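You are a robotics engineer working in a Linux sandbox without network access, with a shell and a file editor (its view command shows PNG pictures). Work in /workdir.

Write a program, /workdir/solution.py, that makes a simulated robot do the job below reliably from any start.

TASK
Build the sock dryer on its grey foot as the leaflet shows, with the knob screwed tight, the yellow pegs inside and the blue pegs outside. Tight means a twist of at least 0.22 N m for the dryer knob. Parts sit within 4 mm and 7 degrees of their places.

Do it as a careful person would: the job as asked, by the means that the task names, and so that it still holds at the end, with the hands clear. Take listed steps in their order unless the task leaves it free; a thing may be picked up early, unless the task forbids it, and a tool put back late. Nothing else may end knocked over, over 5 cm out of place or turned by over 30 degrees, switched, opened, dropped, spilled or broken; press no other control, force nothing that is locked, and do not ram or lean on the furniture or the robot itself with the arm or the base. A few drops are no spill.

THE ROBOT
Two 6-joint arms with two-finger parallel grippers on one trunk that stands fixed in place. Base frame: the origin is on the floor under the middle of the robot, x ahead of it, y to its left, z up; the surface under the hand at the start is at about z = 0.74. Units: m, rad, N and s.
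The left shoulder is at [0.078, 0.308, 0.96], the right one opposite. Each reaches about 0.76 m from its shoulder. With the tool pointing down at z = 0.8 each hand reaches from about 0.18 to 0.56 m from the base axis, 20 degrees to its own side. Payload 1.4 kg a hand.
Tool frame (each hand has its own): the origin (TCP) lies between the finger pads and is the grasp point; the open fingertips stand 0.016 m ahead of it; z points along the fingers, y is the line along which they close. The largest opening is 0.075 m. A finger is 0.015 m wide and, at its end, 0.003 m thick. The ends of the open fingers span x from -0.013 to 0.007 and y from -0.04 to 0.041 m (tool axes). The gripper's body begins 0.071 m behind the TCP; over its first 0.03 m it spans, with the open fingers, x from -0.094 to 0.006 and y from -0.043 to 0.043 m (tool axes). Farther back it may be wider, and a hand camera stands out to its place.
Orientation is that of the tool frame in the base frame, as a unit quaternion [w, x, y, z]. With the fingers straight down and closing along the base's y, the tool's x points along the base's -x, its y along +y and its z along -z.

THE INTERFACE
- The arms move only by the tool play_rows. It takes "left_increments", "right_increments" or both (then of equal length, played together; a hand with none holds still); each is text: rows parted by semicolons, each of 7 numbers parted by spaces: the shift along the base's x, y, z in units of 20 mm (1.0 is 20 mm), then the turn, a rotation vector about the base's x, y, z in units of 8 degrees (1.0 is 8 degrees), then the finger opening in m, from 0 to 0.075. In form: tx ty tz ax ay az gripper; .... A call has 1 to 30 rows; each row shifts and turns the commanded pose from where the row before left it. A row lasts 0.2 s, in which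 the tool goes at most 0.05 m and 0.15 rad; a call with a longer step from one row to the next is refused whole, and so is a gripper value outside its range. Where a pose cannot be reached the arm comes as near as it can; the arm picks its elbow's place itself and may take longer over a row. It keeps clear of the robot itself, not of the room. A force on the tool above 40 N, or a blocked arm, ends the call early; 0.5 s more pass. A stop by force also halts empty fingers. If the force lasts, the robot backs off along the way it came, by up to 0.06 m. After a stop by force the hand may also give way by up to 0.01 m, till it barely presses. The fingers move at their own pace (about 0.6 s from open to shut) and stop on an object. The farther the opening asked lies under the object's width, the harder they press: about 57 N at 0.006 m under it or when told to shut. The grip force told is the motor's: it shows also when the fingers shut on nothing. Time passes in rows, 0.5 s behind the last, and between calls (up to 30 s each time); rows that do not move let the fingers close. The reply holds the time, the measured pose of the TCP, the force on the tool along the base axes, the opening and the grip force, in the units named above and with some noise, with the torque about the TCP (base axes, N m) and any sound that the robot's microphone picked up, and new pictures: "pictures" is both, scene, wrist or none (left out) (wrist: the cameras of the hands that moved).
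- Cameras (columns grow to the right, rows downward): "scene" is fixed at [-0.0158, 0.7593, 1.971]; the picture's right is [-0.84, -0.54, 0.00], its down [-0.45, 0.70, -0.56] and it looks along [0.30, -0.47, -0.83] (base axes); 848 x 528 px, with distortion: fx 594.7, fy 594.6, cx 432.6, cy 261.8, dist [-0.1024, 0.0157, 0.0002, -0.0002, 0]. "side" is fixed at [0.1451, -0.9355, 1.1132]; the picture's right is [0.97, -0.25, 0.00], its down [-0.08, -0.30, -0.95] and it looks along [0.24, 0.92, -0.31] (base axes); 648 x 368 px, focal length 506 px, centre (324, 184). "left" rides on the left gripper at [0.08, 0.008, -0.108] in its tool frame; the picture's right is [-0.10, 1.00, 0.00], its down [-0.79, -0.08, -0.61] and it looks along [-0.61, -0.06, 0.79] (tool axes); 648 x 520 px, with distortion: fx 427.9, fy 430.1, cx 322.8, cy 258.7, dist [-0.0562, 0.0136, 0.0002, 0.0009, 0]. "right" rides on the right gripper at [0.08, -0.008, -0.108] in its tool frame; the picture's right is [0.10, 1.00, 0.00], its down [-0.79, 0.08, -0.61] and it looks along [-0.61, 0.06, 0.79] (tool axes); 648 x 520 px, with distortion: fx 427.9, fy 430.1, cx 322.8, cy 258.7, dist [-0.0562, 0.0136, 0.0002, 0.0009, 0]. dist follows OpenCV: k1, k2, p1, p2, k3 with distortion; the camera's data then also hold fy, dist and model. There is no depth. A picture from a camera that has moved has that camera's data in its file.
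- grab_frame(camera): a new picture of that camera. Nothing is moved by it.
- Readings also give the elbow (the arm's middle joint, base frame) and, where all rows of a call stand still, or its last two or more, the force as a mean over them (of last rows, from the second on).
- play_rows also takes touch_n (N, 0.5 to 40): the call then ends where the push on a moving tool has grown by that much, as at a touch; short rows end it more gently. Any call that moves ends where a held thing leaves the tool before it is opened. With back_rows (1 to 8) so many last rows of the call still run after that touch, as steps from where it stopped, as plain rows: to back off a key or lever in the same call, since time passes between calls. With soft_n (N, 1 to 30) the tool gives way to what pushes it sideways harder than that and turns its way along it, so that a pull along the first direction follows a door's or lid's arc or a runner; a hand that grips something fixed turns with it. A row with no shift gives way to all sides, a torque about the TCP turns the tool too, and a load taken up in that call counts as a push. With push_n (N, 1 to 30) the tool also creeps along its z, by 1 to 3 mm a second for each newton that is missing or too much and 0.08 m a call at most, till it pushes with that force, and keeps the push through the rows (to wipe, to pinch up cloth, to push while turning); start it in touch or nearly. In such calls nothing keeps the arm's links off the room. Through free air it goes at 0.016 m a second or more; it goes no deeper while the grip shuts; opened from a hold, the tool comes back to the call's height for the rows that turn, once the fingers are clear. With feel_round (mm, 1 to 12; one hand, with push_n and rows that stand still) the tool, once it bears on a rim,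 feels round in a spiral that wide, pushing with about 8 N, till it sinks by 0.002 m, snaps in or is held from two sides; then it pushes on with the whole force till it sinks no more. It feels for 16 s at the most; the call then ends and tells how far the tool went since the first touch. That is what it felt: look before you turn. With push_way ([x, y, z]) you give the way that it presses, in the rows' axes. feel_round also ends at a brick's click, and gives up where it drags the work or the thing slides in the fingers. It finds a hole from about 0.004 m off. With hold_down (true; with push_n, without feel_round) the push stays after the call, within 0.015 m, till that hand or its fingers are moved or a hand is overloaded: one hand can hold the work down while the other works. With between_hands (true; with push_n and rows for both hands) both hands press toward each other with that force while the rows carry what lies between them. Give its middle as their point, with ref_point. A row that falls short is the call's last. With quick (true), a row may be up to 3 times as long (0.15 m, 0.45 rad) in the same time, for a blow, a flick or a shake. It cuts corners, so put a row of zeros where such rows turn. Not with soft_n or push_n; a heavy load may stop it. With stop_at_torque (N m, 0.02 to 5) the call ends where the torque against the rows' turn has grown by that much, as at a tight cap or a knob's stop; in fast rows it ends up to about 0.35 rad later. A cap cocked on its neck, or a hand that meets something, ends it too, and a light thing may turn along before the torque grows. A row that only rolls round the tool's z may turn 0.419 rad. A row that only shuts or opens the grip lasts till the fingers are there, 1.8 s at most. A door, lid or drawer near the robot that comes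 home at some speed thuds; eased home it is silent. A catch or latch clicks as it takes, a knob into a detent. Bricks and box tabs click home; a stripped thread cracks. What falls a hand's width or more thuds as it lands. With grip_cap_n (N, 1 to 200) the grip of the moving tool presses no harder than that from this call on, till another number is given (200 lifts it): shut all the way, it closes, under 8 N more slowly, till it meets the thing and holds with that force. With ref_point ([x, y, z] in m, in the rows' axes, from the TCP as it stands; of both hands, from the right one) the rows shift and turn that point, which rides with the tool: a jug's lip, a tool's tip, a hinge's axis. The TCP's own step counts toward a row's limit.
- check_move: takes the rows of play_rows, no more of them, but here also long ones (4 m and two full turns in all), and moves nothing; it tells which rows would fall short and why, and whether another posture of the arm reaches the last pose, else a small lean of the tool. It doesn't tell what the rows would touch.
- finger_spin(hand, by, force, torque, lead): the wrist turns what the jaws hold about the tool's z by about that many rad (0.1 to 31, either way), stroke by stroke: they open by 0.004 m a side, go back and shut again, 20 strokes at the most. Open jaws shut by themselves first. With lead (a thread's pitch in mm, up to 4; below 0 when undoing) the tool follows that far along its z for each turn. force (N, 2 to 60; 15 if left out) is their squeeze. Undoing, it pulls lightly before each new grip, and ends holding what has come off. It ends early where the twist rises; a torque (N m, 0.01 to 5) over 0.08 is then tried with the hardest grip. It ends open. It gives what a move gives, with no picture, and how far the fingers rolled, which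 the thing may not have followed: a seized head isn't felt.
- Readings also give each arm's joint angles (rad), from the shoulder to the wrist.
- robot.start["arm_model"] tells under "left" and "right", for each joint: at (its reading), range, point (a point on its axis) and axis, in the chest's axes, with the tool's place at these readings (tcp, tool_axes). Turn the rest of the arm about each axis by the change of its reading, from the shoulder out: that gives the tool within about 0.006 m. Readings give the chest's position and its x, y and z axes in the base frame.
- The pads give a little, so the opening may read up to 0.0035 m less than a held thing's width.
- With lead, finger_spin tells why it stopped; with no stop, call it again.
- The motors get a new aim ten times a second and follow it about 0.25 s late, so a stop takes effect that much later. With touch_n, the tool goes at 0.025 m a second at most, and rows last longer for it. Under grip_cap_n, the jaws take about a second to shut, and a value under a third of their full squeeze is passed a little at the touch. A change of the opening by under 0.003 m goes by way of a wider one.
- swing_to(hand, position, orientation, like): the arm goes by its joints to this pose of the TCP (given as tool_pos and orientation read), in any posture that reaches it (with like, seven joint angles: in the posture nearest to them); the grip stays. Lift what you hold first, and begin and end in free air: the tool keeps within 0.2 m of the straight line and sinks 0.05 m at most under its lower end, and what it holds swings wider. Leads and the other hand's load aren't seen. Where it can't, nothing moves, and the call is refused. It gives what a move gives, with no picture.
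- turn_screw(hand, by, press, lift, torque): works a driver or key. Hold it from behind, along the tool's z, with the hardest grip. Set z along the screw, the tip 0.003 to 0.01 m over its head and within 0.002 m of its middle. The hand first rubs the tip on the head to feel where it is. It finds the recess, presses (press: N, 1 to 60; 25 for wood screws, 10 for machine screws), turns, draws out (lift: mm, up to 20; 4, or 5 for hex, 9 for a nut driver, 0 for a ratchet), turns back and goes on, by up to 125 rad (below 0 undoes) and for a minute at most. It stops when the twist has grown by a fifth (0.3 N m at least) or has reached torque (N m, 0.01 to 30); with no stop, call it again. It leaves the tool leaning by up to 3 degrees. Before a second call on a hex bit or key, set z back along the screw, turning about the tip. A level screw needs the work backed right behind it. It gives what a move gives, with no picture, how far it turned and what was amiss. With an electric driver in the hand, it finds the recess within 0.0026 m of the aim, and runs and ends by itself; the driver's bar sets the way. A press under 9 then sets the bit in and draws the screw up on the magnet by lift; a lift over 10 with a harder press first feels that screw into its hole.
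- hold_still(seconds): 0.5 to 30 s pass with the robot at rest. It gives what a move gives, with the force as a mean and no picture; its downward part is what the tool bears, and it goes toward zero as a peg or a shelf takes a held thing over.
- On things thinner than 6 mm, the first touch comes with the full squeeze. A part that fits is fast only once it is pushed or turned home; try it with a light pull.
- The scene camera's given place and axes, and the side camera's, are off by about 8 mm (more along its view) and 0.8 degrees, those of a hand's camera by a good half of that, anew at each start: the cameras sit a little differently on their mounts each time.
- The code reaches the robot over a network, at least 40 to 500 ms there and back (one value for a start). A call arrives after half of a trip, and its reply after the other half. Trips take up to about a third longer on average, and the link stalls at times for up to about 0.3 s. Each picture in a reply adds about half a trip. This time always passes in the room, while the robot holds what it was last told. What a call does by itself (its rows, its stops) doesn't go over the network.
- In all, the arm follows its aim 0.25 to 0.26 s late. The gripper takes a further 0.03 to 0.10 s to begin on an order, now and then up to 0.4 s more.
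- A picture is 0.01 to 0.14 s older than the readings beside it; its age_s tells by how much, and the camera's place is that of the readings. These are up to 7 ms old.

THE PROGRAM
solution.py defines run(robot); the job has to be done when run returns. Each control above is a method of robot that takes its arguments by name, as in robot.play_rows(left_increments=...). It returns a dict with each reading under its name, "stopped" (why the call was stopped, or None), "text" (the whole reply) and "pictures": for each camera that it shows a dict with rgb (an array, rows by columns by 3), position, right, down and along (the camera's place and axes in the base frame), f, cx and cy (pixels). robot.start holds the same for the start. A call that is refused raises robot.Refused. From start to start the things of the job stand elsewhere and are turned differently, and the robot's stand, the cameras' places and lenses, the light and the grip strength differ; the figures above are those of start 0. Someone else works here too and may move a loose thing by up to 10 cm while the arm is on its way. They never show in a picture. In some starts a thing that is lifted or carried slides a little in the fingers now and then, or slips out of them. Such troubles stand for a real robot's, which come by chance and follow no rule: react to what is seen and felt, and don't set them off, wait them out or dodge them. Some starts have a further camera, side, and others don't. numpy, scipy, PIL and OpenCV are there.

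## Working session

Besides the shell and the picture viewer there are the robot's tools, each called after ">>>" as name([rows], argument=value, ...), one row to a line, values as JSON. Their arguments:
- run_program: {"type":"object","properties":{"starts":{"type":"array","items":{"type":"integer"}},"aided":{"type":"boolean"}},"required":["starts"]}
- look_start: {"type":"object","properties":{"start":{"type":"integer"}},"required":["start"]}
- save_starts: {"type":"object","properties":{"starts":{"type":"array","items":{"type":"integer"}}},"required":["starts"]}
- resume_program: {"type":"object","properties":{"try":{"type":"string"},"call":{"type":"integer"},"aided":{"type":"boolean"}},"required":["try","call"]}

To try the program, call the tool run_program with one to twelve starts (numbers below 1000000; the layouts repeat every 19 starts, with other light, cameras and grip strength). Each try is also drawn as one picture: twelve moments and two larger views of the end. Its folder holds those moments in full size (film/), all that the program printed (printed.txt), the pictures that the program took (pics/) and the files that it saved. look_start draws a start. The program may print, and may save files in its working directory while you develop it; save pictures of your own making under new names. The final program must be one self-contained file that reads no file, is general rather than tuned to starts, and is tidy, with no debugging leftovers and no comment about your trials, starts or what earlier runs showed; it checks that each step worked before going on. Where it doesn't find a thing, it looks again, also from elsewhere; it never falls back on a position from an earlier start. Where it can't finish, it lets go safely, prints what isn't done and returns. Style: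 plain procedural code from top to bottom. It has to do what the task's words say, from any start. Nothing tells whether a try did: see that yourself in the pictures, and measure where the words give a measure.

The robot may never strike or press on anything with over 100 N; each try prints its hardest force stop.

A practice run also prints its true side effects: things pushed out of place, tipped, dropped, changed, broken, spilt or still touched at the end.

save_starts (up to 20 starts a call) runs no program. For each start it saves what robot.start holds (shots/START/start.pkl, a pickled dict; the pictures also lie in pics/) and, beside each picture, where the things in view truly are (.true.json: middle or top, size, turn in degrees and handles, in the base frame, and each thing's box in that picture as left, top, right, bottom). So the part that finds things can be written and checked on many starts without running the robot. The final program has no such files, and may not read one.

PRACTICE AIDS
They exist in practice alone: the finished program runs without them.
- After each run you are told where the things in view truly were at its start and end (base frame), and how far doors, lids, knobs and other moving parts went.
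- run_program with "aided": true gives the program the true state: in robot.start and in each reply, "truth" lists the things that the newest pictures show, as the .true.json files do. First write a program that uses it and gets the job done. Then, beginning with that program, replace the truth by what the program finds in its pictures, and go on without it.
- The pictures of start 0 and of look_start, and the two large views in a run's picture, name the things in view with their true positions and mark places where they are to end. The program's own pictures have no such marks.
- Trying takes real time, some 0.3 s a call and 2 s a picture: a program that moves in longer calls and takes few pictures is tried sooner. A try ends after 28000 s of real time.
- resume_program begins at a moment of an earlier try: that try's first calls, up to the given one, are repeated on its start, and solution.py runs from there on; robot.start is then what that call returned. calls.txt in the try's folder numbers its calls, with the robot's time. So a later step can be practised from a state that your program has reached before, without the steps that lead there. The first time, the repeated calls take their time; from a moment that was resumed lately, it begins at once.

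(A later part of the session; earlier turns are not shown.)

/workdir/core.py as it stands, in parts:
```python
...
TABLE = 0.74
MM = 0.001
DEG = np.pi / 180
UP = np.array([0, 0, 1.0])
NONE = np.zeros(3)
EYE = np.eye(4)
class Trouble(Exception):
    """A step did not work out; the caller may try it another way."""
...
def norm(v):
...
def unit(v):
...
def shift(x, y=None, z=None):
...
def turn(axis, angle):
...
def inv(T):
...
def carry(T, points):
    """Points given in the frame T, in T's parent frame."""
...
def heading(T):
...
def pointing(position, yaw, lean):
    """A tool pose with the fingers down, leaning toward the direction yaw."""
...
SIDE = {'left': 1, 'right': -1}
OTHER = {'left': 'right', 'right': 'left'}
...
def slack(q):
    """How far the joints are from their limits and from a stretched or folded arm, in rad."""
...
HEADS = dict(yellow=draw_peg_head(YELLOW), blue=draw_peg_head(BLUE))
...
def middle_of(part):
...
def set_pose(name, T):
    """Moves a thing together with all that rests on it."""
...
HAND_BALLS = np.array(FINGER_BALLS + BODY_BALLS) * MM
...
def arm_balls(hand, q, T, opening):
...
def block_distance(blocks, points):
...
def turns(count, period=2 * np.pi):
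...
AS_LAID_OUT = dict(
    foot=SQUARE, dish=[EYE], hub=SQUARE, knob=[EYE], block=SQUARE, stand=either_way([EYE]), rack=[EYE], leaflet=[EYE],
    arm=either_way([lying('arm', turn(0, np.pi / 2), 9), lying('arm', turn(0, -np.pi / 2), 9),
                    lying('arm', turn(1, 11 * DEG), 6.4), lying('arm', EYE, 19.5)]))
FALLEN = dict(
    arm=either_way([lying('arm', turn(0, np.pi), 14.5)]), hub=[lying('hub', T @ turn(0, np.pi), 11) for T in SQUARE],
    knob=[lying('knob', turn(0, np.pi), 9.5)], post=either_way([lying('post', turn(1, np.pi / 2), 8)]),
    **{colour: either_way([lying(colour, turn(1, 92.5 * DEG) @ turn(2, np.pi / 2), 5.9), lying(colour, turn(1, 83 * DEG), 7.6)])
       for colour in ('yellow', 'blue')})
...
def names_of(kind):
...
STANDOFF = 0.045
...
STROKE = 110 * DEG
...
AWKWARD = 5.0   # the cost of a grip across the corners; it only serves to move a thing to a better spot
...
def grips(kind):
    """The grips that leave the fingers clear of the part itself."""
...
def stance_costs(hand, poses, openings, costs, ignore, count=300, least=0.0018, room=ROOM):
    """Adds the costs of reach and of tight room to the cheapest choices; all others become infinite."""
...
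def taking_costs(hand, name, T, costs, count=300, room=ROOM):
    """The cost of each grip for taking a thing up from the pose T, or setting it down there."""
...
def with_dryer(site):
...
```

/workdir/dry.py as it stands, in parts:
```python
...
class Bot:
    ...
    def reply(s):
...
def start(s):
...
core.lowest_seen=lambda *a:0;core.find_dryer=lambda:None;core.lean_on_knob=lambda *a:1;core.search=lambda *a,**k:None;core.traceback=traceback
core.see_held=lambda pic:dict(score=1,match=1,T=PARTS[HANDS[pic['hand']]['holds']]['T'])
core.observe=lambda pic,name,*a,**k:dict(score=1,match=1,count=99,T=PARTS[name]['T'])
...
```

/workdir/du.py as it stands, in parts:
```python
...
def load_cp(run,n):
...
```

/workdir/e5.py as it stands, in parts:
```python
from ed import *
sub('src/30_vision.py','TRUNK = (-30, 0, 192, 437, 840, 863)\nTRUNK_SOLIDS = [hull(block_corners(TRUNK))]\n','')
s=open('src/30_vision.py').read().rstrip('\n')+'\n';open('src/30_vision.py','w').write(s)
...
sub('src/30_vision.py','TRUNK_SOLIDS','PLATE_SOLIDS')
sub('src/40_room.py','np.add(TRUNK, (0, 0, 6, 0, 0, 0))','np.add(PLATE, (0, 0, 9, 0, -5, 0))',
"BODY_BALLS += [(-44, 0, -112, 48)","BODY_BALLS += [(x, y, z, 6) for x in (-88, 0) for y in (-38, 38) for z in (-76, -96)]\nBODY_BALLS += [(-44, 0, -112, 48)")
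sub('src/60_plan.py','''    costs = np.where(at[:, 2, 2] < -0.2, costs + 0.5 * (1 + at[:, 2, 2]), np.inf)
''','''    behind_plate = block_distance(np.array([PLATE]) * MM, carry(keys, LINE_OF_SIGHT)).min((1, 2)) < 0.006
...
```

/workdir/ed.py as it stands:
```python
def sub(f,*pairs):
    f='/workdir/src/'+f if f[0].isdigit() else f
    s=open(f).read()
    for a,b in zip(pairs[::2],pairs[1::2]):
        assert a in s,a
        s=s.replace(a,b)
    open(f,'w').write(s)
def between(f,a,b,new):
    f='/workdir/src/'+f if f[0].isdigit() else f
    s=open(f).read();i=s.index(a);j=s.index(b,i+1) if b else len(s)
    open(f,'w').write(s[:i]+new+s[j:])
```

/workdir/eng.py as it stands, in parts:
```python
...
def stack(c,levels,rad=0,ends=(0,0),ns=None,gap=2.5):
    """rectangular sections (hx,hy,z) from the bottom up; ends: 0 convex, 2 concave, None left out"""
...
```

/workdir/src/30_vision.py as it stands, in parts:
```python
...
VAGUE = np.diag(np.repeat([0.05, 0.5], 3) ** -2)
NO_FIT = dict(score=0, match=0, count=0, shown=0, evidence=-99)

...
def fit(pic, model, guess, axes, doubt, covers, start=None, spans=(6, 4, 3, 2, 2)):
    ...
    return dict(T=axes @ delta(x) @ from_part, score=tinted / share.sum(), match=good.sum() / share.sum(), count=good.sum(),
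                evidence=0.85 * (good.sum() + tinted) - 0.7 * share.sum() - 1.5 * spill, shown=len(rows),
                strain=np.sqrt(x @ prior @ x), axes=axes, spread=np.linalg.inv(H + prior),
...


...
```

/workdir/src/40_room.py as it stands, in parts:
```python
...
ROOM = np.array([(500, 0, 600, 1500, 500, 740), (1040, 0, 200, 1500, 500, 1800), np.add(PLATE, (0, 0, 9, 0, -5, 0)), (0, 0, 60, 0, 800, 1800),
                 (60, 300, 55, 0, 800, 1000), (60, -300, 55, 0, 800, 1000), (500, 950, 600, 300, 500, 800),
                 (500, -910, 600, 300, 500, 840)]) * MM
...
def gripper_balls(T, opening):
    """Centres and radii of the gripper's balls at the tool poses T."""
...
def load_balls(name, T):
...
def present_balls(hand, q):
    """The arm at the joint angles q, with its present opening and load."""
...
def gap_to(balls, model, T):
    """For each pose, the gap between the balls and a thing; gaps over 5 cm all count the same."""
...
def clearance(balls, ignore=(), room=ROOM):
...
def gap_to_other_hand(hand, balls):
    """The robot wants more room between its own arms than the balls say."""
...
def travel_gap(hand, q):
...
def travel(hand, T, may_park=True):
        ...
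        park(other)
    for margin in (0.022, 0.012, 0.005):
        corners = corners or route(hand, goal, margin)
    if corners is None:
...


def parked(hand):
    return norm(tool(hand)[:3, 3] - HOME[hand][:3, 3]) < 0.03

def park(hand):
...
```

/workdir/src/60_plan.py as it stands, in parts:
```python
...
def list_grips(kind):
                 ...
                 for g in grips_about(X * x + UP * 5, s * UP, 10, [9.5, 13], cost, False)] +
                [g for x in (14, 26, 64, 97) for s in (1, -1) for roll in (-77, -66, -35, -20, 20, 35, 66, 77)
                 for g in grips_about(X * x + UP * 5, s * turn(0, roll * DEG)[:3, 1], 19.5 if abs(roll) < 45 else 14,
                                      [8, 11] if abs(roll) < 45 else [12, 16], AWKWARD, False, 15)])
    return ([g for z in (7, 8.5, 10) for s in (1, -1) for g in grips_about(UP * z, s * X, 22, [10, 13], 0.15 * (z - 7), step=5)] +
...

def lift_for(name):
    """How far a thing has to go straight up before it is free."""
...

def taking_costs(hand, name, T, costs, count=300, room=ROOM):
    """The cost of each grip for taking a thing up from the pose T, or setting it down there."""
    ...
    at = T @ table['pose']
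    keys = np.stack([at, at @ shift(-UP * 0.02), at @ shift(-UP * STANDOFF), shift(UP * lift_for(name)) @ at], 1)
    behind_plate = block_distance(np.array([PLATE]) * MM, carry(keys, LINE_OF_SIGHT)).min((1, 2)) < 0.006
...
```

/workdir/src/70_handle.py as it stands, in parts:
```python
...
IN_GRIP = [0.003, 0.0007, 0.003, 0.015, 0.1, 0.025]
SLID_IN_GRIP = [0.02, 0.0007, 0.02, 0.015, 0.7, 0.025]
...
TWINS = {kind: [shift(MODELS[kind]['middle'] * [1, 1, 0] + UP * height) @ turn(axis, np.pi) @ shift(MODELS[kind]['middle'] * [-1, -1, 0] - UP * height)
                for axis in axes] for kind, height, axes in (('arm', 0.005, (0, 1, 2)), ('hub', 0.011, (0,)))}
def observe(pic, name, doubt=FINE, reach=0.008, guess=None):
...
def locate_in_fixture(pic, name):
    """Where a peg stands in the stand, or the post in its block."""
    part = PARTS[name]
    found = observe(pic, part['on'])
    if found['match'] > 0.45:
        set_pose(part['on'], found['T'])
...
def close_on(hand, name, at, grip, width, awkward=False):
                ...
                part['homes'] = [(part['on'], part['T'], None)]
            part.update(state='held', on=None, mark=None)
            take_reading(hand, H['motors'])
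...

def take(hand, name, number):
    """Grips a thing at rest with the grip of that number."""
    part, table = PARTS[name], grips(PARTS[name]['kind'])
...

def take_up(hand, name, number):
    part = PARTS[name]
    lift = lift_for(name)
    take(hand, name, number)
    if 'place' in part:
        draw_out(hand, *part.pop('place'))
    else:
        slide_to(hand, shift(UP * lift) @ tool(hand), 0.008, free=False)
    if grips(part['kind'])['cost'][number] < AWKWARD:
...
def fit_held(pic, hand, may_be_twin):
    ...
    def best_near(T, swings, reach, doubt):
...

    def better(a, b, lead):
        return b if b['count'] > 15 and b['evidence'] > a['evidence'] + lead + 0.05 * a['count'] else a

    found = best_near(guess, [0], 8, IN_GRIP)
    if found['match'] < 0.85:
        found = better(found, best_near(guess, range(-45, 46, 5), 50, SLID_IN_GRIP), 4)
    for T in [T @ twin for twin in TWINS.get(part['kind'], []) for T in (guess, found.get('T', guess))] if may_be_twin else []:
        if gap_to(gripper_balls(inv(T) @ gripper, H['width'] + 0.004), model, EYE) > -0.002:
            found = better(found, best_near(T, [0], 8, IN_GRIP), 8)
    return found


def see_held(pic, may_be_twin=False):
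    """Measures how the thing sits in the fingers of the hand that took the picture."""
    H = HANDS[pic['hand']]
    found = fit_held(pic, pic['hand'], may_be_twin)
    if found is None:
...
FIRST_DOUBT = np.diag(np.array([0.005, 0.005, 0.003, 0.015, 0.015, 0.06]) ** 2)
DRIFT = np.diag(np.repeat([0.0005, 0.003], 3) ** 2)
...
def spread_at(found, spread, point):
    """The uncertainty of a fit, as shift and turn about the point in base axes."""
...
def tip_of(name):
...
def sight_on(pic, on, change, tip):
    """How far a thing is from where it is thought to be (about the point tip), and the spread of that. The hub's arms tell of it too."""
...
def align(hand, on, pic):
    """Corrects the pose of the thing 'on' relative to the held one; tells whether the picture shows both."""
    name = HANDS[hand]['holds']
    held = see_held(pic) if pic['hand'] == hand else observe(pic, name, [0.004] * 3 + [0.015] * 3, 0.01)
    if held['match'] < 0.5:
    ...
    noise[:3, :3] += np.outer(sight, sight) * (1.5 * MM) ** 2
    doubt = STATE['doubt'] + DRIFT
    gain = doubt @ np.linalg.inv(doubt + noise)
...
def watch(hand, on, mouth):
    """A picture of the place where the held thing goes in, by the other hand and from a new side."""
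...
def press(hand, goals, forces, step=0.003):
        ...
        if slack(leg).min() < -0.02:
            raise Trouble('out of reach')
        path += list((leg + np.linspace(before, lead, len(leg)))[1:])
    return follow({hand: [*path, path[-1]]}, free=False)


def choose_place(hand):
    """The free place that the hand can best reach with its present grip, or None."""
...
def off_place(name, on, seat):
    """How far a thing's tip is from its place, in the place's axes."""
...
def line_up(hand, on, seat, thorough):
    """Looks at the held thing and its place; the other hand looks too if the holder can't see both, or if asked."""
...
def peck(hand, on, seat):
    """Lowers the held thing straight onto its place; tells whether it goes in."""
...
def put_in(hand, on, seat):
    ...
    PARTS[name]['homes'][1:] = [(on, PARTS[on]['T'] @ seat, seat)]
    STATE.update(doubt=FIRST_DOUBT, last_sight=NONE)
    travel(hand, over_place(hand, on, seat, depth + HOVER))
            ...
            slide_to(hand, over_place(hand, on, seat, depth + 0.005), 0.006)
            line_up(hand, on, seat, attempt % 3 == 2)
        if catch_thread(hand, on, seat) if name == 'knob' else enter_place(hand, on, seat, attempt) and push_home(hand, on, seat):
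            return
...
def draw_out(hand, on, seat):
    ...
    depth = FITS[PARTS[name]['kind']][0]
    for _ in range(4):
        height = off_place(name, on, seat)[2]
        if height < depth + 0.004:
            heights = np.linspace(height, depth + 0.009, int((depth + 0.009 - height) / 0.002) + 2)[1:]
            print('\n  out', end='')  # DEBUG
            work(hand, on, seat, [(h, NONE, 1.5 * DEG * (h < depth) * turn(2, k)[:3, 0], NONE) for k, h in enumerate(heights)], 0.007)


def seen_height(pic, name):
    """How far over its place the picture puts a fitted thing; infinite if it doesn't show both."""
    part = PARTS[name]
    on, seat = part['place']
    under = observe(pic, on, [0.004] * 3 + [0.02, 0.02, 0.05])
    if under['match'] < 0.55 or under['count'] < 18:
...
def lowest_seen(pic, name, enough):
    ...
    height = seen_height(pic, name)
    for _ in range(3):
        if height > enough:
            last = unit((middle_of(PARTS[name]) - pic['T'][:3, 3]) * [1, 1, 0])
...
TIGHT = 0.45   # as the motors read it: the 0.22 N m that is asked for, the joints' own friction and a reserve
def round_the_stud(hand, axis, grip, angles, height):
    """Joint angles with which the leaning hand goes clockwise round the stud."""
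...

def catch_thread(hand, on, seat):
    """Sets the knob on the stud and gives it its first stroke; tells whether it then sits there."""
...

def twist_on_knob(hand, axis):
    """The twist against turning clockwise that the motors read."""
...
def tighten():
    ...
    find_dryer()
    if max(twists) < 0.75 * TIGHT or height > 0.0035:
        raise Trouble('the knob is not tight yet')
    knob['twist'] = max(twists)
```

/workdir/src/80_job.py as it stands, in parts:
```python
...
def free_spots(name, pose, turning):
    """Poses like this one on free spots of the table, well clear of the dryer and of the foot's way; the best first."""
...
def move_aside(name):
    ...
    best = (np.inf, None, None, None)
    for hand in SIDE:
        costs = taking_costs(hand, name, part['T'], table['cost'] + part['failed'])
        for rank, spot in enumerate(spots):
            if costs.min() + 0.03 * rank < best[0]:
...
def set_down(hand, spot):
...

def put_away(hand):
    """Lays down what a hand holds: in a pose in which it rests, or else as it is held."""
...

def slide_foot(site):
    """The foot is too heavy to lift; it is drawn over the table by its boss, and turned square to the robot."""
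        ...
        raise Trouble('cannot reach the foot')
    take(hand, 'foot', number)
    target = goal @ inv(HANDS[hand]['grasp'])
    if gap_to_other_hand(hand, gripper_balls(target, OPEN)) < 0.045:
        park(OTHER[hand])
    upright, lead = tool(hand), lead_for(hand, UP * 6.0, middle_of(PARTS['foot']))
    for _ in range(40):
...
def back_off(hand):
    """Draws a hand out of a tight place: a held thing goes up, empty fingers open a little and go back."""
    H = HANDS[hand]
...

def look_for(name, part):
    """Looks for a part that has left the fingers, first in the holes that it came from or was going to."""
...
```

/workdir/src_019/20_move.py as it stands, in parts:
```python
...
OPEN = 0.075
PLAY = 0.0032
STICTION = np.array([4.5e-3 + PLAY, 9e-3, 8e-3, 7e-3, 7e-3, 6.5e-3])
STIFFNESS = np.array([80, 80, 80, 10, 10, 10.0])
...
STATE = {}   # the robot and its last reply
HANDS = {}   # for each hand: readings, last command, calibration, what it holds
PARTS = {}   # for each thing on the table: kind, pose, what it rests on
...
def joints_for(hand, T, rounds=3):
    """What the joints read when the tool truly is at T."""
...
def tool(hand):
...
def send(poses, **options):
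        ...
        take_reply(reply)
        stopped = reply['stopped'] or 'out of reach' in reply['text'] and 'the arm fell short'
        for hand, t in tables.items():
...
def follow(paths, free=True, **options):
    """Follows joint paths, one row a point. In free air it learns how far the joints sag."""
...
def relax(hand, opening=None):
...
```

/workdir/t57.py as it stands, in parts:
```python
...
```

View /workdir/v/a.png

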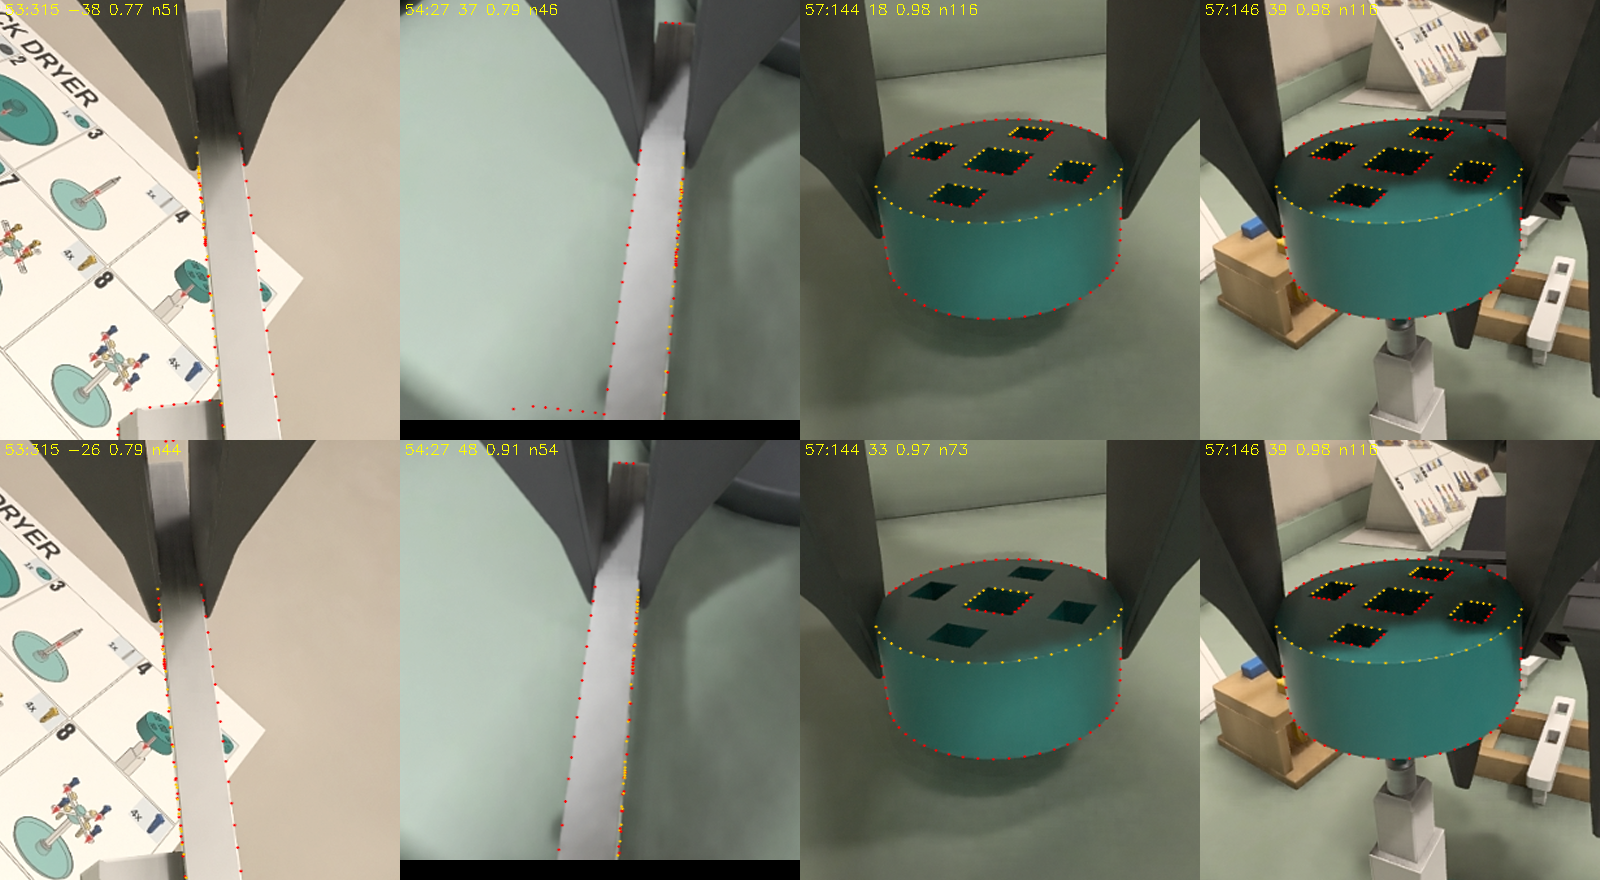

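```bash
cd /workdir && python - <<'E'
from ed import *
sub('src/30_vision.py',"shown=0, evidence=-99)","shown=0, evidence=-99, lead=-99)","1.5 * spill, shown=len(rows),","1.5 * spill, lead=2 * good.sum() - share.sum(), shown=len(rows),")
f='src/70_handle.py'
between(f,"    def better(a, b, lead):","def see_held",'''    found = best_near(guess, [0], 8, IN_GRIP)
    if found['match'] < 0.85:
        slid = best_near(guess, range(-45, 46, 5), 50, SLID_IN_GRIP)
        if slid['count'] > 15 and slid['evidence'] > found['evidence'] + 4 + 0.05 * found['count'] and slid['lead'] > found['lead'] + 3:
            found = slid
    for T in [T @ twin for twin in TWINS.get(part['kind'], []) for T in (guess, found.get('T', guess))] if may_be_twin else []:
        if gap_to(gripper_balls(inv(T) @ gripper, H['width'] + 0.004), model, EYE) > -0.002:
            twin = best_near(T, [0], 8, IN_GRIP)
            found = twin if twin['lead'] > max(found['lead'], 0) + 9 else found
    return found


''')
between(f,"    held = see_held(pic) if pic['hand'] == hand else observe","    doubt = STATE['doubt'] + DRIFT",'''    before = tip_of(name)
    held = see_held(pic) if pic['hand'] == hand else observe(pic, name, [0.004] * 3 + [0.015] * 3, 0.01)
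    if held['match'] < 0.5:
        return False
    tip = tip_of(name)
    sight = unit(tip - pic['T'][:3, 3])
    nearer = sight * (sight @ (tip - before))   # a picture tells little about distance, unless the thing has plainly slid
    set_pose(on, shift(nearer) @ PARTS[on]['T'])
    STATE['doubt'][:3, :3] += np.outer(sight, sight) * norm(tip - before - 0.5 * nearer) ** 2
    print('    align', pic['hand'][0], '%d' % (held['match'] * 100), end=' ')  # DEBUG
    error, spread = sight_on(pic, on, held['T'] @ inv(PARTS[name]['T']), tip)
    if error is None:
        return False
    noise = np.diag(np.repeat([0.15 * MM, 0.006], 3) ** 2) + spread + spread_at(held, held['spread'], tip)
    noise[:3, :3] += np.outer(sight, sight) * (3 * MM if name == 'knob' else 1.5 * MM) ** 2
''')
sub(f,"STATE.update(doubt=FIRST_DOUBT, last_sight=NONE)","STATE.update(doubt=FIRST_DOUBT.copy(), last_sight=NONE)")
between(f,"def catch_thread","def twist_on_knob",'''def catch_thread(hand, on, seat, attempt):
    """Sets the knob on the stud and gives it its first stroke; tells whether it then sits there."""
    H = HANDS[hand]
    park(OTHER[hand])
    away = unit((tip_of('knob') - carry(tool(hand), H['mount'][:3, 3])) * [1, 1, 0])
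    set_pose(on, shift(away * (0, 0, -2, 2, 0)[attempt] * MM) @ PARTS[on]['T'])
    peck(hand, on, seat)
    follow({hand: round_the_stud(hand, PARTS[on]['T'] @ seat, inv(H['grasp']), np.linspace(0, STROKE, 24)[[*range(1, 24), 23]], 0)}, free=False)
    relax(hand)
    STATE['doubt'] = FIRST_DOUBT.copy()
    seen = line_up(hand, on, seat, False)
    if 0.002 < norm(off_place('knob', on, seat)[:2]) < 0.006:
        align(hand, on, watch(hand, on, tip_of('knob')))
    off = off_place('knob', on, seat)
    print('  thread', (off / MM).round(1))  # DEBUG
    return seen and norm(off[:2]) < 0.003 and off[2] < 0.011


''')
sub(f,"line_up(hand, on, seat, attempt % 3 == 2)","line_up(hand, on, seat, name == 'knob' or attempt % 3 == 2)",
"if catch_thread(hand, on, seat) if name","if catch_thread(hand, on, seat, attempt) if name",
"""    if max(twists) < 0.75 * TIGHT or height > 0.0035:
""","""    if max(twists) < 0.75 * TIGHT and 0.006 < height < np.inf:
        knob.update(state='loose', T=knob['T'] @ shift(UP * height))
        raise Trouble('the knob has not caught the thread')
    if max(twists) < 0.75 * TIGHT or height > 0.0035:
""",
"""        path += list((leg + np.linspace(before, lead, len(leg)))[1:])
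    return follow({hand: [*path, path[-1]]}, free=False)
""","""        path += list((leg + np.linspace(before, lead, len(leg)))[1:])
    make_way(hand, path)
    if follow({hand: [*path, path[-1]]}, free=False) == FELL_SHORT and not HANDS[OTHER[hand]]['holds']:
        park(OTHER[hand])
""")
sub('src/20_move.py',"'out of reach' in reply['text'] and 'the arm fell short'","'out of reach' in reply['text'] and FELL_SHORT",
"PLAY = 0.0032\n","FELL_SHORT = 'the arm fell short'\nPLAY = 0.0032\n",
"""        raise Trouble('out of reach')
    return follow({hand: paced(hand, path, step)}, free)""","""        raise Trouble('out of reach')
    make_way(hand, path)
    return follow({hand: paced(hand, path, step)}, free)""")
f='src/40_room.py'
sub(f,"""    for margin in (0.022, 0.012, 0.005):
        corners""","""    if corners is None and travel_gap(hand, goal) < -0.007:
        raise Trouble('no room at the goal')
    for margin in (0.022, 0.012, 0.005):
        corners""",
"""def parked(hand):""","""def make_way(hand, path):
    \"\"\"Parks the other hand if it is idle and the path leads toward it.\"\"\"
    gaps = gap_to_other_hand(hand, present_balls(hand, np.array(path)))
    if gaps.min() < min(0.02, gaps[0] - 0.001) and not HANDS[OTHER[hand]]['holds']:
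        park(OTHER[hand])


def parked(hand):""")
f='src/80_job.py'
sub(f,"""    take_up(hand, name, number)
    set_down(hand, spot)
""","""    take_up(hand, name, number)
    put_away(hand, [spot])
""")
between(f,"def put_away(hand):","def slide_foot",'''def put_away(hand, wanted=()):
    """Lays down what a hand holds: where it is wanted, or in a pose in which it rests, or else as low as the hand can hold it."""
    H = HANDS[hand]
    name, part = H['holds'], PARTS[H['holds']]
    rests = (AS_LAID_OUT.get(part['kind'], []) + FALLEN.get(part['kind'], []))[::2]
    anyhow = [pointing(NONE, 0, lean * DEG) @ turn(0, roll * DEG) @ H['grasp'] for lean in range(-30, 76, 15) for roll in (-40, 0, 40)]
    for given, poses in ((wanted, []), ([T for on, T, _ in part['homes'] if on is None], rests), ([], anyhow)):
        spots = np.array([*given, *[T for pose in poses for T in free_spots(name, pose, 3)], EYE])
        at, middles = spots @ inv(H['grasp']), carry(spots, part['model']['middle'])
        costs = 4 * norm(middles - middle_of(part)) + 150 * (middles[:, 2] - TABLE) * (poses is anyhow)
        costs = stance_costs(hand, np.stack([at, at @ shift(-UP * STANDOFF), shift(UP * 0.04) @ at], 1), np.full(len(at), H['held_width'] + 0.01),
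                             np.where(clearance(load_balls(name, spots), [name]) > -0.004, costs, np.inf), [name], least=0)
        if np.isfinite(costs.min()):
            return set_down(hand, spots[costs.argmin()])
    raise Trouble('no place to lay the %s down' % name)


''')
sub(f,"""    take(hand, 'foot', number)
    target = goal @ inv(HANDS[hand]['grasp'])
    if gap_to_other_hand(hand, gripper_balls(target, OPEN)) < 0.045:
        park(OTHER[hand])
""","""    if gap_to_other_hand(hand, gripper_balls(goal @ table['pose'][number], OPEN)) < 0.05:
        park(OTHER[hand])
    take(hand, 'foot', number)
    target = goal @ inv(HANDS[hand]['grasp'])
""")
between(f,"    for _ in range(3):\n        ways = [shift(UP * 0.025)","def look_for",'''    for _ in range(4):
        if travel_gap(hand, H['q']) < 0.006:
            now = tool(hand)
            ways = [UP * 0.025] + [-0.03 * now[:3, 2]] * (not H['holds'])
            if clearance(present_balls(hand, H['q']), room=ROOM[:1]) > 0.006 and not HANDS[OTHER[hand]]['holds']:
                ways += list(0.025 * turns(8)[:, :3, 0])
            q = joints_for(hand, shift(np.array(ways)[:, None] * [[0.3], [0.6], [1]]) @ now)
            gaps = np.where(slack(q).min(1) > 0, travel_gap(hand, np.nan_to_num(q)).mean(1), -1)
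            if gaps.max() > travel_gap(hand, H['q']) - 0.001:
                slide_to(hand, shift(ways[gaps.argmax()]) @ now, 0.008, free=False)


''')
sub(f,"""    for hand in SIDE:
        back_off(hand)
""","""    for hand in sorted(SIDE, key=lambda h: bool(HANDS[h]['holds'])):
        back_off(hand)
""",'a held thing goes up, empty fingers open a little and go back."""','empty fingers open a little; it goes up or back, or sideways if only the robot is near."""')
sub('dry.py',"core.see_held=lambda pic:dict(","core.fit_held=lambda pic,h,t:dict(score=1,match=1,T=PARTS[HANDS[h]['holds']]['T'])\ncore.see_held=lambda pic,t=0:dict(")
E
python build.py x_dev.py; (python t21.py 0 1 2 3 4 5 6 7 8 9 > d1.txt 2>&1 &  python t21.py 10 11 12 13 14 15 16 17 18 > d2.txt 2>&1; wait); cat d1.txt d2.txt | sed -E 's/\|(yellow|blue)[0-9] [LR][0-9.]+//g' | cut -c1-260
```

```text
2696 lines
0 ok calls 308 rows 2203 pics 111 cpu 26 [290.  20.] aside arm3 L0.5|dish L0.3||post L0.5||hub L0.7||arm0 R0.4||arm2 R0.5||arm1 L1.5||arm3 L3.5||knob L0.9|||||||||
1 ok calls 307 rows 2190 pics 111 cpu 27 [290.  20.] aside arm3 L0.5|dish L0.3||post L0.5||hub L0.5||arm2 R0.5||arm0 L0.7||arm1 R1.9||arm3 L1.8||knob L0.9|||||||||
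2 ok calls 341 rows 2379 pics 117 cpu 28 [290.  20.] aside arm2 R0.5|aside knob L0.5|dish L0.3||post L0.5||hub L0.5||arm1 R0.6||arm0 R2.1||arm2 R1.9||arm3 R2.6||knob L0.9|||||||||
3 ok calls 308 rows 2227 pics 111 cpu 23 [290.   0.] dish L0.3||post L0.2||hub L1.1||arm1 L0.4||arm0 R2.0||arm2 L1.5||arm3 R2.8||knob L0.9|||||||||
4 ok calls 329 rows 2289 pics 117 cpu 26 [290.  20.] aside arm1 L0.6|aside arm3 R0.5|dish L0.3||post L0.3||hub L0.7||arm2 R0.5||arm0 R1.1||arm1 L2.0||arm3 R2.2||knob L0.9|||||||||
5 ok calls 335 rows 2383 pics 114 cpu 25 [290.  30.] aside arm1 R0.6|aside knob R0.6|dish L0.3||post L0.5||hub L0.5||arm2 L0.4||arm3 R0.8||arm0 L1.3||arm1 R1.1||knob R0.9|||||||||
6 ok calls 331 rows 2309 pics 114 cpu 22 [290.  30.] aside knob R0.5|aside arm1 R0.6|dish L0.3||post L0.7||hub L0.9||arm3 R0.5||arm0 R1.7||arm1 R1.4||arm2 R1.3||knob R0.9|||||||||
7 ok calls 342 rows 2330 pics 116 cpu 25 [290.  20.] aside arm0 R0.5|dish L0.3||post L0.5||hub L0.7||arm1 L1.4||arm2 R1.9||aside arm3 R5.6|arm3 R0.5||aside arm0 R0.3|arm0 R1.7||knob L0.9|||||||||
8 ok calls 348 rows 2453 pics 117 cpu 23 [290.  20.] aside arm0 R0.5|aside arm3 R0.6|aside knob L0.5|dish L0.3||post L0.3||hub L0.5||arm1 R0.5||arm2 R0.8||arm0 R2.0||arm3 R1.5||knob L0.9|||||||||
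9 ok calls 306 rows 2169 pics 111 cpu 23 [290.  20.] dish L0.3||post L0.2||hub L0.5||arm2 R0.5||arm0 R1.7||arm1 R1.2||arm3 L2.3||knob L0.9|||||||||
10 ok calls 293 rows 2102 pics 108 cpu 27 [290.  20.] dish L0.3||post L0.2||hub L0.5||arm2 L0.4||arm1 R2.1||arm0 R1.2||arm3 R1.3||knob L0.9|||||||||
11 OPEN arm 4 calls 156 rows 1073 pics 51 cpu 32 [290.  20.] aside hub L0.5|aside knob R0.5|dish L0.3||post L0.2||hub L0.5||arm1 R0.4||arm2 R1.1||arm3 R1.4||!!: no way to move the arm0|!!: no way to move the arm0|!!: no way to move the arm0|!!: no way to move 
12 ok calls 334 rows 2321 pics 116 cpu 27 [290.  20.] aside arm0 R0.6|dish L0.3||post L0.2||hub L0.5||arm2 R0.5||arm0 R1.9||arm1 R1.5||aside arm3 R6.2|arm3 L3.0|!!: no way to hand the arm3 over||knob R0.9|||||||||
13 ok calls 316 rows 2180 pics 111 cpu 18 [290.  20.] aside arm1 R0.6|aside knob R0.5|dish L0.3||post L0.7||hub L2.0||arm3 R0.3||arm0 R0.8||arm2 L2.1||arm1 R1.6||knob R0.9|||||||||
14 ok calls 333 rows 2388 pics 116 cpu 32 [290.  20.] aside arm0 R0.6|dish L0.3||post L0.2||hub L0.5||arm0 R1.3||arm2 R1.7||arm3 R1.5||aside arm1 R5.4|arm1 R1.4||knob L0.9|||||||||
15 ok calls 366 rows 2653 pics 123 cpu 27 [290.  20.] aside hub L0.5|aside arm0 R0.5|aside arm1 R1.1|dish L0.3||post L0.2||hub L0.5||arm0 R1.4||arm1 R1.3||arm2 R3.0||arm3 R1.3||knob L0.9|||||||||
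16 ok calls 314 rows 2220 pics 111 cpu 22 [290.  20.] aside arm1 R0.5|dish L0.3||post L0.5||hub L0.5||arm2 R0.6||arm3 R0.6||arm0 R2.0||arm1 R1.4||knob L0.9|||||||||
17 ok calls 319 rows 2288 pics 114 cpu 28 [290.  20.] aside arm1 R1.0|dish L0.3||post L0.2||hub L0.5||arm3 R0.5||arm0 R1.2||arm1 R1.5||arm2 R1.7||knob R0.9|||||||||
18 ok calls 333 rows 2287 pics 117 cpu 23 [290.  40.] aside arm3 R0.5|dish L0.3||post L0.3||hub L0.5||arm2 R0.5||arm1 R1.3||arm3 R1.4||aside arm0 R0.6|arm0 R1.2||knob R0.9|||||||||
```

```bash
cd /workdir && cat > t58.py <<'E'
from dry import *
s=int(sys.argv[1]);b=start(s)
for n,p in PARTS.items():
    if p['kind'] not in HEADS: print(n,(middle_of(p)*1e3).round(),int(heading(p['T'])/DEG),p['T'][2,:3].round(1))
name=sys.argv[2];tb=grips('arm')
for h in SIDE:
    for room,t in ((ROOM,'room'),(with_dryer(np.array([.29,.02,TABLE])),'dryer'),(ROOM[:1],'table')):
        c=taking_costs(h,name,PARTS[name]['T'],tb['cost'],3000,room=room);print(h,t,np.isfinite(c).sum(),(c<AWKWARD).sum(),c.min())
E
python t58.py 11 arm0; ls shots/11/pics
```

```text
stand [ 472. -375.  774.] -96 [0. 0. 1.]
foot [430.   8. 766.] 93 [0. 0. 1.]
dish [266. 265. 753.] -88 [0. 0. 1.]
post [487. 196. 858.] -102 [0. 0. 1.]
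block [487. 196. 764.] -102 [0. 0. 1.]
hub [244.  85. 751.] 32 [0. 0. 1.]
arm0 [ 181. -346.  760.] -90 [0. 0. 1.]
arm1 [ 339. -475.  746.] -134 [-0.2  0.   1. ]
arm2 [ 255. -221.  749.] 35 [0. 1. 0.]
arm3 [ 392. -165.  749.] -99 [ 0. -1.  0.]
knob [259. -26. 749.] 0 [0. 0. 1.]
rack [ 181. -346.  752.] 0 [0. 0. 1.]
left room 0 0 inf
left dryer 0 0 inf
left table 10 10 0.6371043196694521
right room 0 0 inf
right dryer 0 0 inf
right table 152 105 0.499596123493896
000_left.json
000_left.png
000_left.true.json
000_right.json
000_right.png
000_right.true.json
000_scene.json
000_scene.png
000_scene.true.json
000_side.json
000_side.png
000_side.true.json
```

View /workdir/shots/11/pics/000_scene.png

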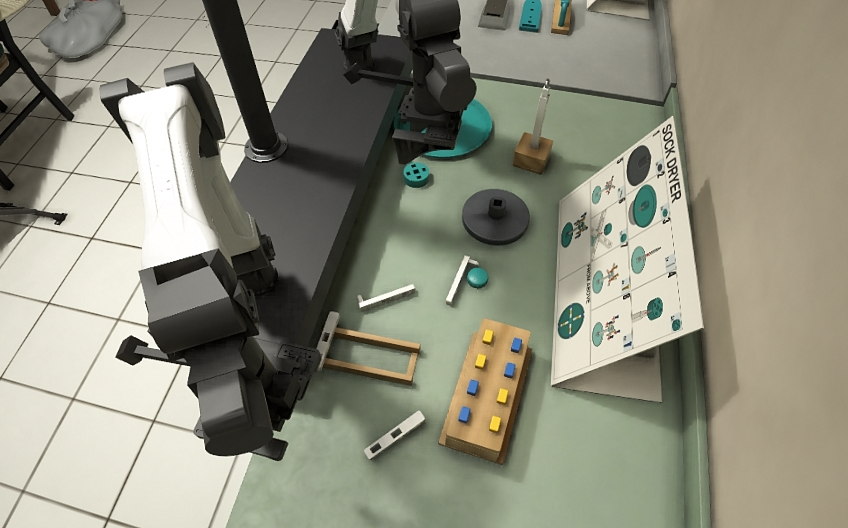

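```bash
cd /workdir && cat >> t58.py <<'E'
h='right';c=taking_costs(h,name,PARTS[name]['T'],tb['cost'],3000,room=ROOM[:1]);T=PARTS[name]['T'];out=[]
for k in np.nonzero(np.isfinite(c))[0]:
    at=T@tb['pose'][k];keys=np.stack([at,at@shift(-UP*.02),at@shift(-UP*STANDOFF),shift(UP*.04)@at]);q=joints_for(h,keys,2);B=arm_balls(h,q,keys,np.full(4,tb['width'][k]+.012))
    g=[(block_distance(ROOM[j:j+1],B[0])-B[1]) for j in (2,5)];j=np.unravel_index(g[0].argmin(),g[0].shape)
    out.append((g[0].min()*1e3,g[1].min()*1e3,c[k],j[0],j[1],*at[:3,2],slack(q).min()))
print(np.array(sorted(out,reverse=True)[:12]),len(HAND_BALLS))
E
python t58.py 11 arm0 | tail -12; for s in 11 30 49; do grep -h '"name": "dryer arm"' -A12 shots/$s/pics/000_scene.true.json 2>/dev/null | tr -d ' \n' | grep -o '"centre":\[[^]]*\]' | tr '\n' ' '; echo; done; ls runs | grep -E 'start(30|49|11)$'; python - <<'E'
from du import *
load_cp('019_start49',20)
for n in names_of('arm')+['rack']: print(n,middle_of(PARTS[n])*1e3)
E
```

```text
[[-7.64 82.01  5.53  3.   32.   -0.57 -0.   -0.82  0.44]
 [-7.64 62.51  5.77  3.    0.   -0.57 -0.   -0.82  0.42]
 [-8.31 82.21  5.54  3.   35.   -0.55 -0.26 -0.79  0.5 ]
 [-8.31 81.86  6.32  3.    3.   -0.55  0.26 -0.79  0.15]
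 [-8.39 82.15  5.54  3.   32.   -0.55  0.26 -0.79  0.35]
 [-8.8  80.96  5.76  3.   35.   -0.5  -0.5  -0.71  0.53]
 [-8.95 82.61  5.82  3.   32.   -0.5   0.5  -0.71  0.24]
 [-9.31 74.39  5.49  3.   35.   -0.33 -0.26 -0.91  0.5 ]
 [-9.31 52.85  6.38  3.    3.   -0.33  0.26 -0.91  0.14]
 [-9.36 80.72  5.41  3.   32.   -0.57 -0.   -0.82  0.45]
 [-9.36 60.97  5.65  3.    0.   -0.57 -0.   -0.82  0.42]
 [-9.41 81.06  5.47  0.   72.   -0.34 -0.   -0.94  0.61]] 93
"centre":[0.43,0.008,0.766] "centre":[0.266,0.265,0.753] "centre":[0.487,0.196,0.855] "centre":[0.244,0.085,0.751] "centre":[0.181,-0.346,0.759] "centre":[0.455,-0.303,0.788] "centre":[0.503,-0.309,0.788] "centre":[0.339,-0.475,0.746] "centre":[0.45,-0.349,0.788] "centre":[0.498,-0.354,0.788] "centre":[0.255,-0.221,0.749] "centre":[0.493,-0.4,0.788] "centre":[0.445,-0.395,0.788] "centre":[0.392,-0.165,0.749] "centre":[0.488,-0.446,0.788] "centre":[0.44,-0.441,0.788] 


009_start30
014_start11
019_start49
arm0 [ 343.1  -477.77  746.41]
arm1 [ 397.96 -166.47  749.04]
arm2 [ 260.31 -223.01  749.05]
arm3 [ 185.55 -346.27  759.52]
rack [ 257.73 -351.28  751.81]
```

```bash
cd /workdir && python - <<'E'
from ed import *
between('src/60_plan.py',"def lift_for(name):","def taking_costs",'''def lifted(name, at):
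    """The tool poses at which a thing gripped at these is free: out of its hole, or off the table and away from the robot's plate."""
    if PARTS[name]['on']:
        return shift(UP * (0.055 if name in ('post', 'hub') else 0.066)) @ at
    return shift(np.clip(0.225 - at[..., 0, 3], 0, 0.06), 0, 0.04) @ at if name != 'foot' else at


''')
sub('src/60_plan.py',"shift(UP * lift_for(name)) @ at], 1)","lifted(name, at)], 1)")
sub('src/70_handle.py',"""    lift = lift_for(name)
    take(hand, name, number)
""","""    take(hand, name, number)
""","slide_to(hand, shift(UP * lift) @ tool(hand), 0.008, free=False)","slide_to(hand, lifted(name, tool(hand)), 0.008, free=False)",
"part.update(state='held', on=None, mark=None)","part.update(state='held', mark=None)",
"""        slide_to(hand, lifted(name, tool(hand)), 0.008, free=False)
""","""        slide_to(hand, lifted(name, tool(hand)), 0.008, free=False)
""")
E
grep -n "\['on'\]" src/*.py | cut -c1-170
```

```text
src/35_calibrate.py:24:        if part['on'] == name:
src/50_find.py:49:    return [other for other, part in PARTS.items() if part['on'] == name and part['state'] == 'loose']
src/50_find.py:87:                                            for name, p in PARTS.items() if name != 'rack' and p['on'] != 'stand']
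src/50_find.py:204:    for other in [other for other, part in PARTS.items() if part['on'] == name]:
src/60_plan.py:98:    if PARTS[name]['on']:
src/70_handle.py:36:    found = observe(pic, part['on'])
src/70_handle.py:38:        set_pose(part['on'], found['T'])
src/70_handle.py:39:    own = track(pic, HEADS.get(part['kind'], part['model']), part['T'], [0.001] * 3 + [0.015] * 3, 0.002, [name, part['on']])
src/70_handle.py:41:        note(part['on'], find_again(*appearance(part['on']))[0], [])
src/70_handle.py:42:        raise Trouble('the %s is not where it was' % part['on'])
src/70_handle.py:49:    if part['on'] in FIXTURES:
src/70_handle.py:54:    if found['score'] < 0.85 and not part['on']:
src/70_handle.py:68:    if not part['on'] and (norm(moved[:3]) > 0.004 or norm(moved[3:]) > 4 * DEG):
src/70_handle.py:120:                part['homes'] = [(part['on'], part['T'], None)]
src/70_handle.py:525:    names = [name, PARTS[name]['on']]
src/70_handle.py:539:    others = [(*with_fitted(other), part['place'][1]) for other, part in PARTS.items() if part['state'] == 'fitted' and part['on'] == name]
src/80_job.py:25:        if name != 'foot' and part['on'] is None:
```

```bash
cd /workdir && python - <<'E'
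from ed import *
sub('src/60_plan.py',"def lifted(name, at):","def lifted(name, on, at):","    if PARTS[name]['on']:\n        return shift(UP * (0.055","    if on:\n        return shift(UP * (0.055","lifted(name, at)], 1)","lifted(name, PARTS[name]['on'], at)], 1)")
sub('src/70_handle.py',"part.update(state='held', mark=None)","part.update(state='held', on=None, mark=None)","lifted(name, tool(hand))","lifted(name, on, tool(hand))",
"""    part = PARTS[name]
    take(hand, name, number)
""","""    part, on = PARTS[name], PARTS[name]['on']
    take(hand, name, number)
""")
E
python build.py x_dev.py; python t21.py 11 | sed -E 's/\|(yellow|blue)[0-9] [LR][0-9.]+//g' | cut -c1-360; python t58.py 11 arm0 | grep -E '^(left|right)'; sed -n '/^def fake_picture/,/^core.lowest/p' dry.py
```

```text
2696 lines
11 OPEN arm 4 calls 156 rows 1073 pics 51 cpu 26 [290.  20.] aside hub L0.5|aside knob R0.5|dish L0.3||post L0.2||hub L0.5||arm1 R0.4||arm2 R1.1||arm3 R1.4||!!: no way to move the arm0|!!: no way to move the arm0|!!: no way to move the arm0|!!: no way to move the arm0|!!: no way to move the arm0|!!: no way to move the arm0|!!: no way to move the arm0|!!: no 
left room 0 0 inf
left dryer 0 0 inf
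left table 7 7 0.8735521465414888
right room 0 0 inf
right dryer 0 0 inf
right table 152 105 0.499596123493896
def fake_picture(h,pic=None):
    STATE['robot'].pics+=1
    return place_camera(dict(HANDS[h]['lens'],hand=h,q=HANDS[h]['q'],width=HANDS[h]['width'],other_tool=tool(OTHER[h]),other_width=HANDS[OTHER[h]]['width']))
_close=core.close_on
def close(hand,name,at,grip,width,*a): WIDTH[hand]=width-.001;_close(hand,name,at,grip,width,*a)
core.PLAY=0
core.take_picture=fake_picture;core.look=fake_picture;core.close_on=close
def loc(pic,name):
    p=PARTS[name]
    if p['kind']=='arm' and p['T'][2,2]>.995 and middle_of(p)[2]<TABLE+.017: note(name,shift([*middle_of(p)[:2],TABLE])@turn(2,heading(p['T']))@lying('arm',turn(1,11*DEG),6.4),[])
    return p['T']
core.locate=loc
core.lowest_seen=lambda *a:0;core.find_dryer=lambda:None;core.lean_on_knob=lambda *a:1;core.search=lambda *a,**k:None;core.traceback=traceback
```

```bash
cd /workdir && sed -i 's/shift(UP\*.04)@at\]/lifted(name,None,at)]/' t58.py && python t58.py 11 arm0 | tail -12; python - <<'E'
from du import *
for k in (64,68,72,76,80,84,88): print(k,HAND_BALLS[k]*1e3)
E
```

```text
[[ 0.85 85.39  5.53  0.   46.   -0.57 -0.   -0.82  0.41]
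 [ 0.85 64.04  5.77  0.   12.   -0.57 -0.   -0.82  0.42]
 [-0.12 85.65  5.54  0.   40.   -0.55 -0.26 -0.79  0.47]
 [-0.12 83.    6.32  0.    8.   -0.55  0.26 -0.79  0.15]
 [-0.87 84.86  5.41  0.   44.   -0.57 -0.   -0.82  0.41]
 [-0.87 62.66  5.65  0.   12.   -0.57 -0.   -0.82  0.42]
 [-0.88 80.34  5.67  0.   47.   -0.5  -0.5  -0.71  0.52]
 [-1.31 80.96  5.76  0.   47.   -0.5  -0.5  -0.71  0.5 ]
 [-1.44 85.21  5.54  0.   45.   -0.55  0.26 -0.79  0.33]
 [-1.48 85.36  5.42  0.   47.   -0.55 -0.26 -0.79  0.48]
 [-2.65 84.17  5.42  0.   48.   -0.55  0.26 -0.79  0.33]
 [-4.16 85.33  5.85  0.   53.   -0.5   0.5  -0.71  0.23]] 93
64 [-74. -36. -75.  15.]
68 [-54. -36. -75.  15.]
72 [-34. -36. -75.  15.]
76 [-14. -36. -75.  15.]
80 [-88. -38. -76.   6.]
84 [  0. -38. -76.   6.]
88 [ -44.    0. -112.   48.]
```

```bash
cd /workdir && python - <<'E'
from ed import *
sub('src/60_plan.py',"for roll in (-77, -66, -35, -20, 20, 35, 66, 77)","for roll in (-77, -66, -46, -35, -20, 20, 35, 46, 66, 77)","19.5 if abs(roll) < 45 else 14","19.5 if abs(roll) < 50 else 14","[8, 11] if abs(roll) < 45 else","[8, 11] if abs(roll) < 50 else")
E
python build.py x_dev.py; python t21.py 11 | sed -E 's/\|(yellow|blue)[0-9] [LR][0-9.]+//g' | cut -c1-360; python t58.py 11 arm0 | grep -E '^(left|right)'
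```

```text
2696 lines
11 ok calls 348 rows 2468 pics 116 cpu 22 [290.  20.] aside hub L0.5|aside knob R0.5|dish L0.3||post L0.2||hub L0.5||arm1 R0.4||arm2 R1.1||arm3 R1.4||aside arm0 R6.2|arm0 R1.0||knob R0.9|||||||||
left room 0 0 inf
left dryer 0 0 inf
left table 7 7 0.8735521465414888
right room 7 0 5.7428417388872655
right dryer 7 0 5.7428417388872655
right table 170 105 0.499596123493896
```

```bash
cd /workdir && python t55.py 2>&1 | cut -c1-120 | sed -n '1,8p;27,34p' && python t57.py 53:315 54:27 57:144 53:265 53:311 56:254 && rm -rf src_021 && cp -r src src_021
```

```text
48 315 l 85 66 n23 96 n96 94 n27 90 n84 24 n10 [-1.8  0.7 25.7] -> [-3.2  6.4 26.3] 
48 317 l 82 72 n24 96 n88 94 n30 90 n78 81 n32 [-0.  -1.2 13.7] -> [-0.3  1.1 14.1] 
48 325 l 89 93 n24 100 n13 97 n86 90 n41 95 n67 [-1.2  3.3  6.8] -> [ 1.1 -0.5  7. ] 
50 404 l 67 80 n27 88 n81 97 n89 94 n41 19 n6 [-1.  -1.4 21.8] -> [-0.5  0.1 22.4] 
50 406 l 66 77 n24 89 n79 92 n84 94 n43 88 n16 [-0.9  0.4 14.1] -> [-0.8 -0.5 14.8] 
50 415 SLID knob [ 0.5 -0.3  5.7] -> [-1.   1.4  7.1] SLID
51 315 l 88 74 n31 98 n98 93 n23 78 n29 91 n87 [-0.9 -2.5 26.8] -> [-0.2  0.5 29.3] 
51 317 l 84 99 n33 98 n88 87 n34 78 n42 94 n80 [-1.9 -0.8 14.7] -> [-3.4 -0.4 15.4] 
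56 360 r 82 88 n25 91 n80 97 n86 72 n33 90 n34 [ 1.4 -0.8  7.4] -> [-3.4  0.2  8.8] 
57 379 r 77 45 n13 59 n21 64 n52 49 n9 74 n74 [-4.2  4.4 20.8] -> [ 2.5  2.2 27.8] 
57 381 l 79 67 n26 94 n68 92 n87 88 n58 96 n101 [-4.6  0.3 23.2] -> [ 4.8  2.1 25.3] 
57 383 r 58 43 n13 69 n34 82 n62 22 n9 82 n77 [-2.   5.2  9.4] -> [-3.4  3.6 13.1] 
57 393 r 77 51 n16 91 n75 25 n14 85 n73 69 n29 [7.8 5.3 6.2] -> [4.5 2.5 8.6] 
57 396 r 67 86 n24 84 n42 87 n69 68 n8 79 n76 [-1.6  5.3 11.3] -> [-0.1  4.7 12. ] 
57 405 r 76 87 n27 83 n70 49 n21 75 n65 71 n27 [7.7 4.  7.8] -> [5.9 0.8 8.5] 
57 408 r 67 90 n27 82 n36 80 n61 59 n7 91 n91 [-2.8  5.4 12.1] -> [-1.3  6.8 13.1] 
```

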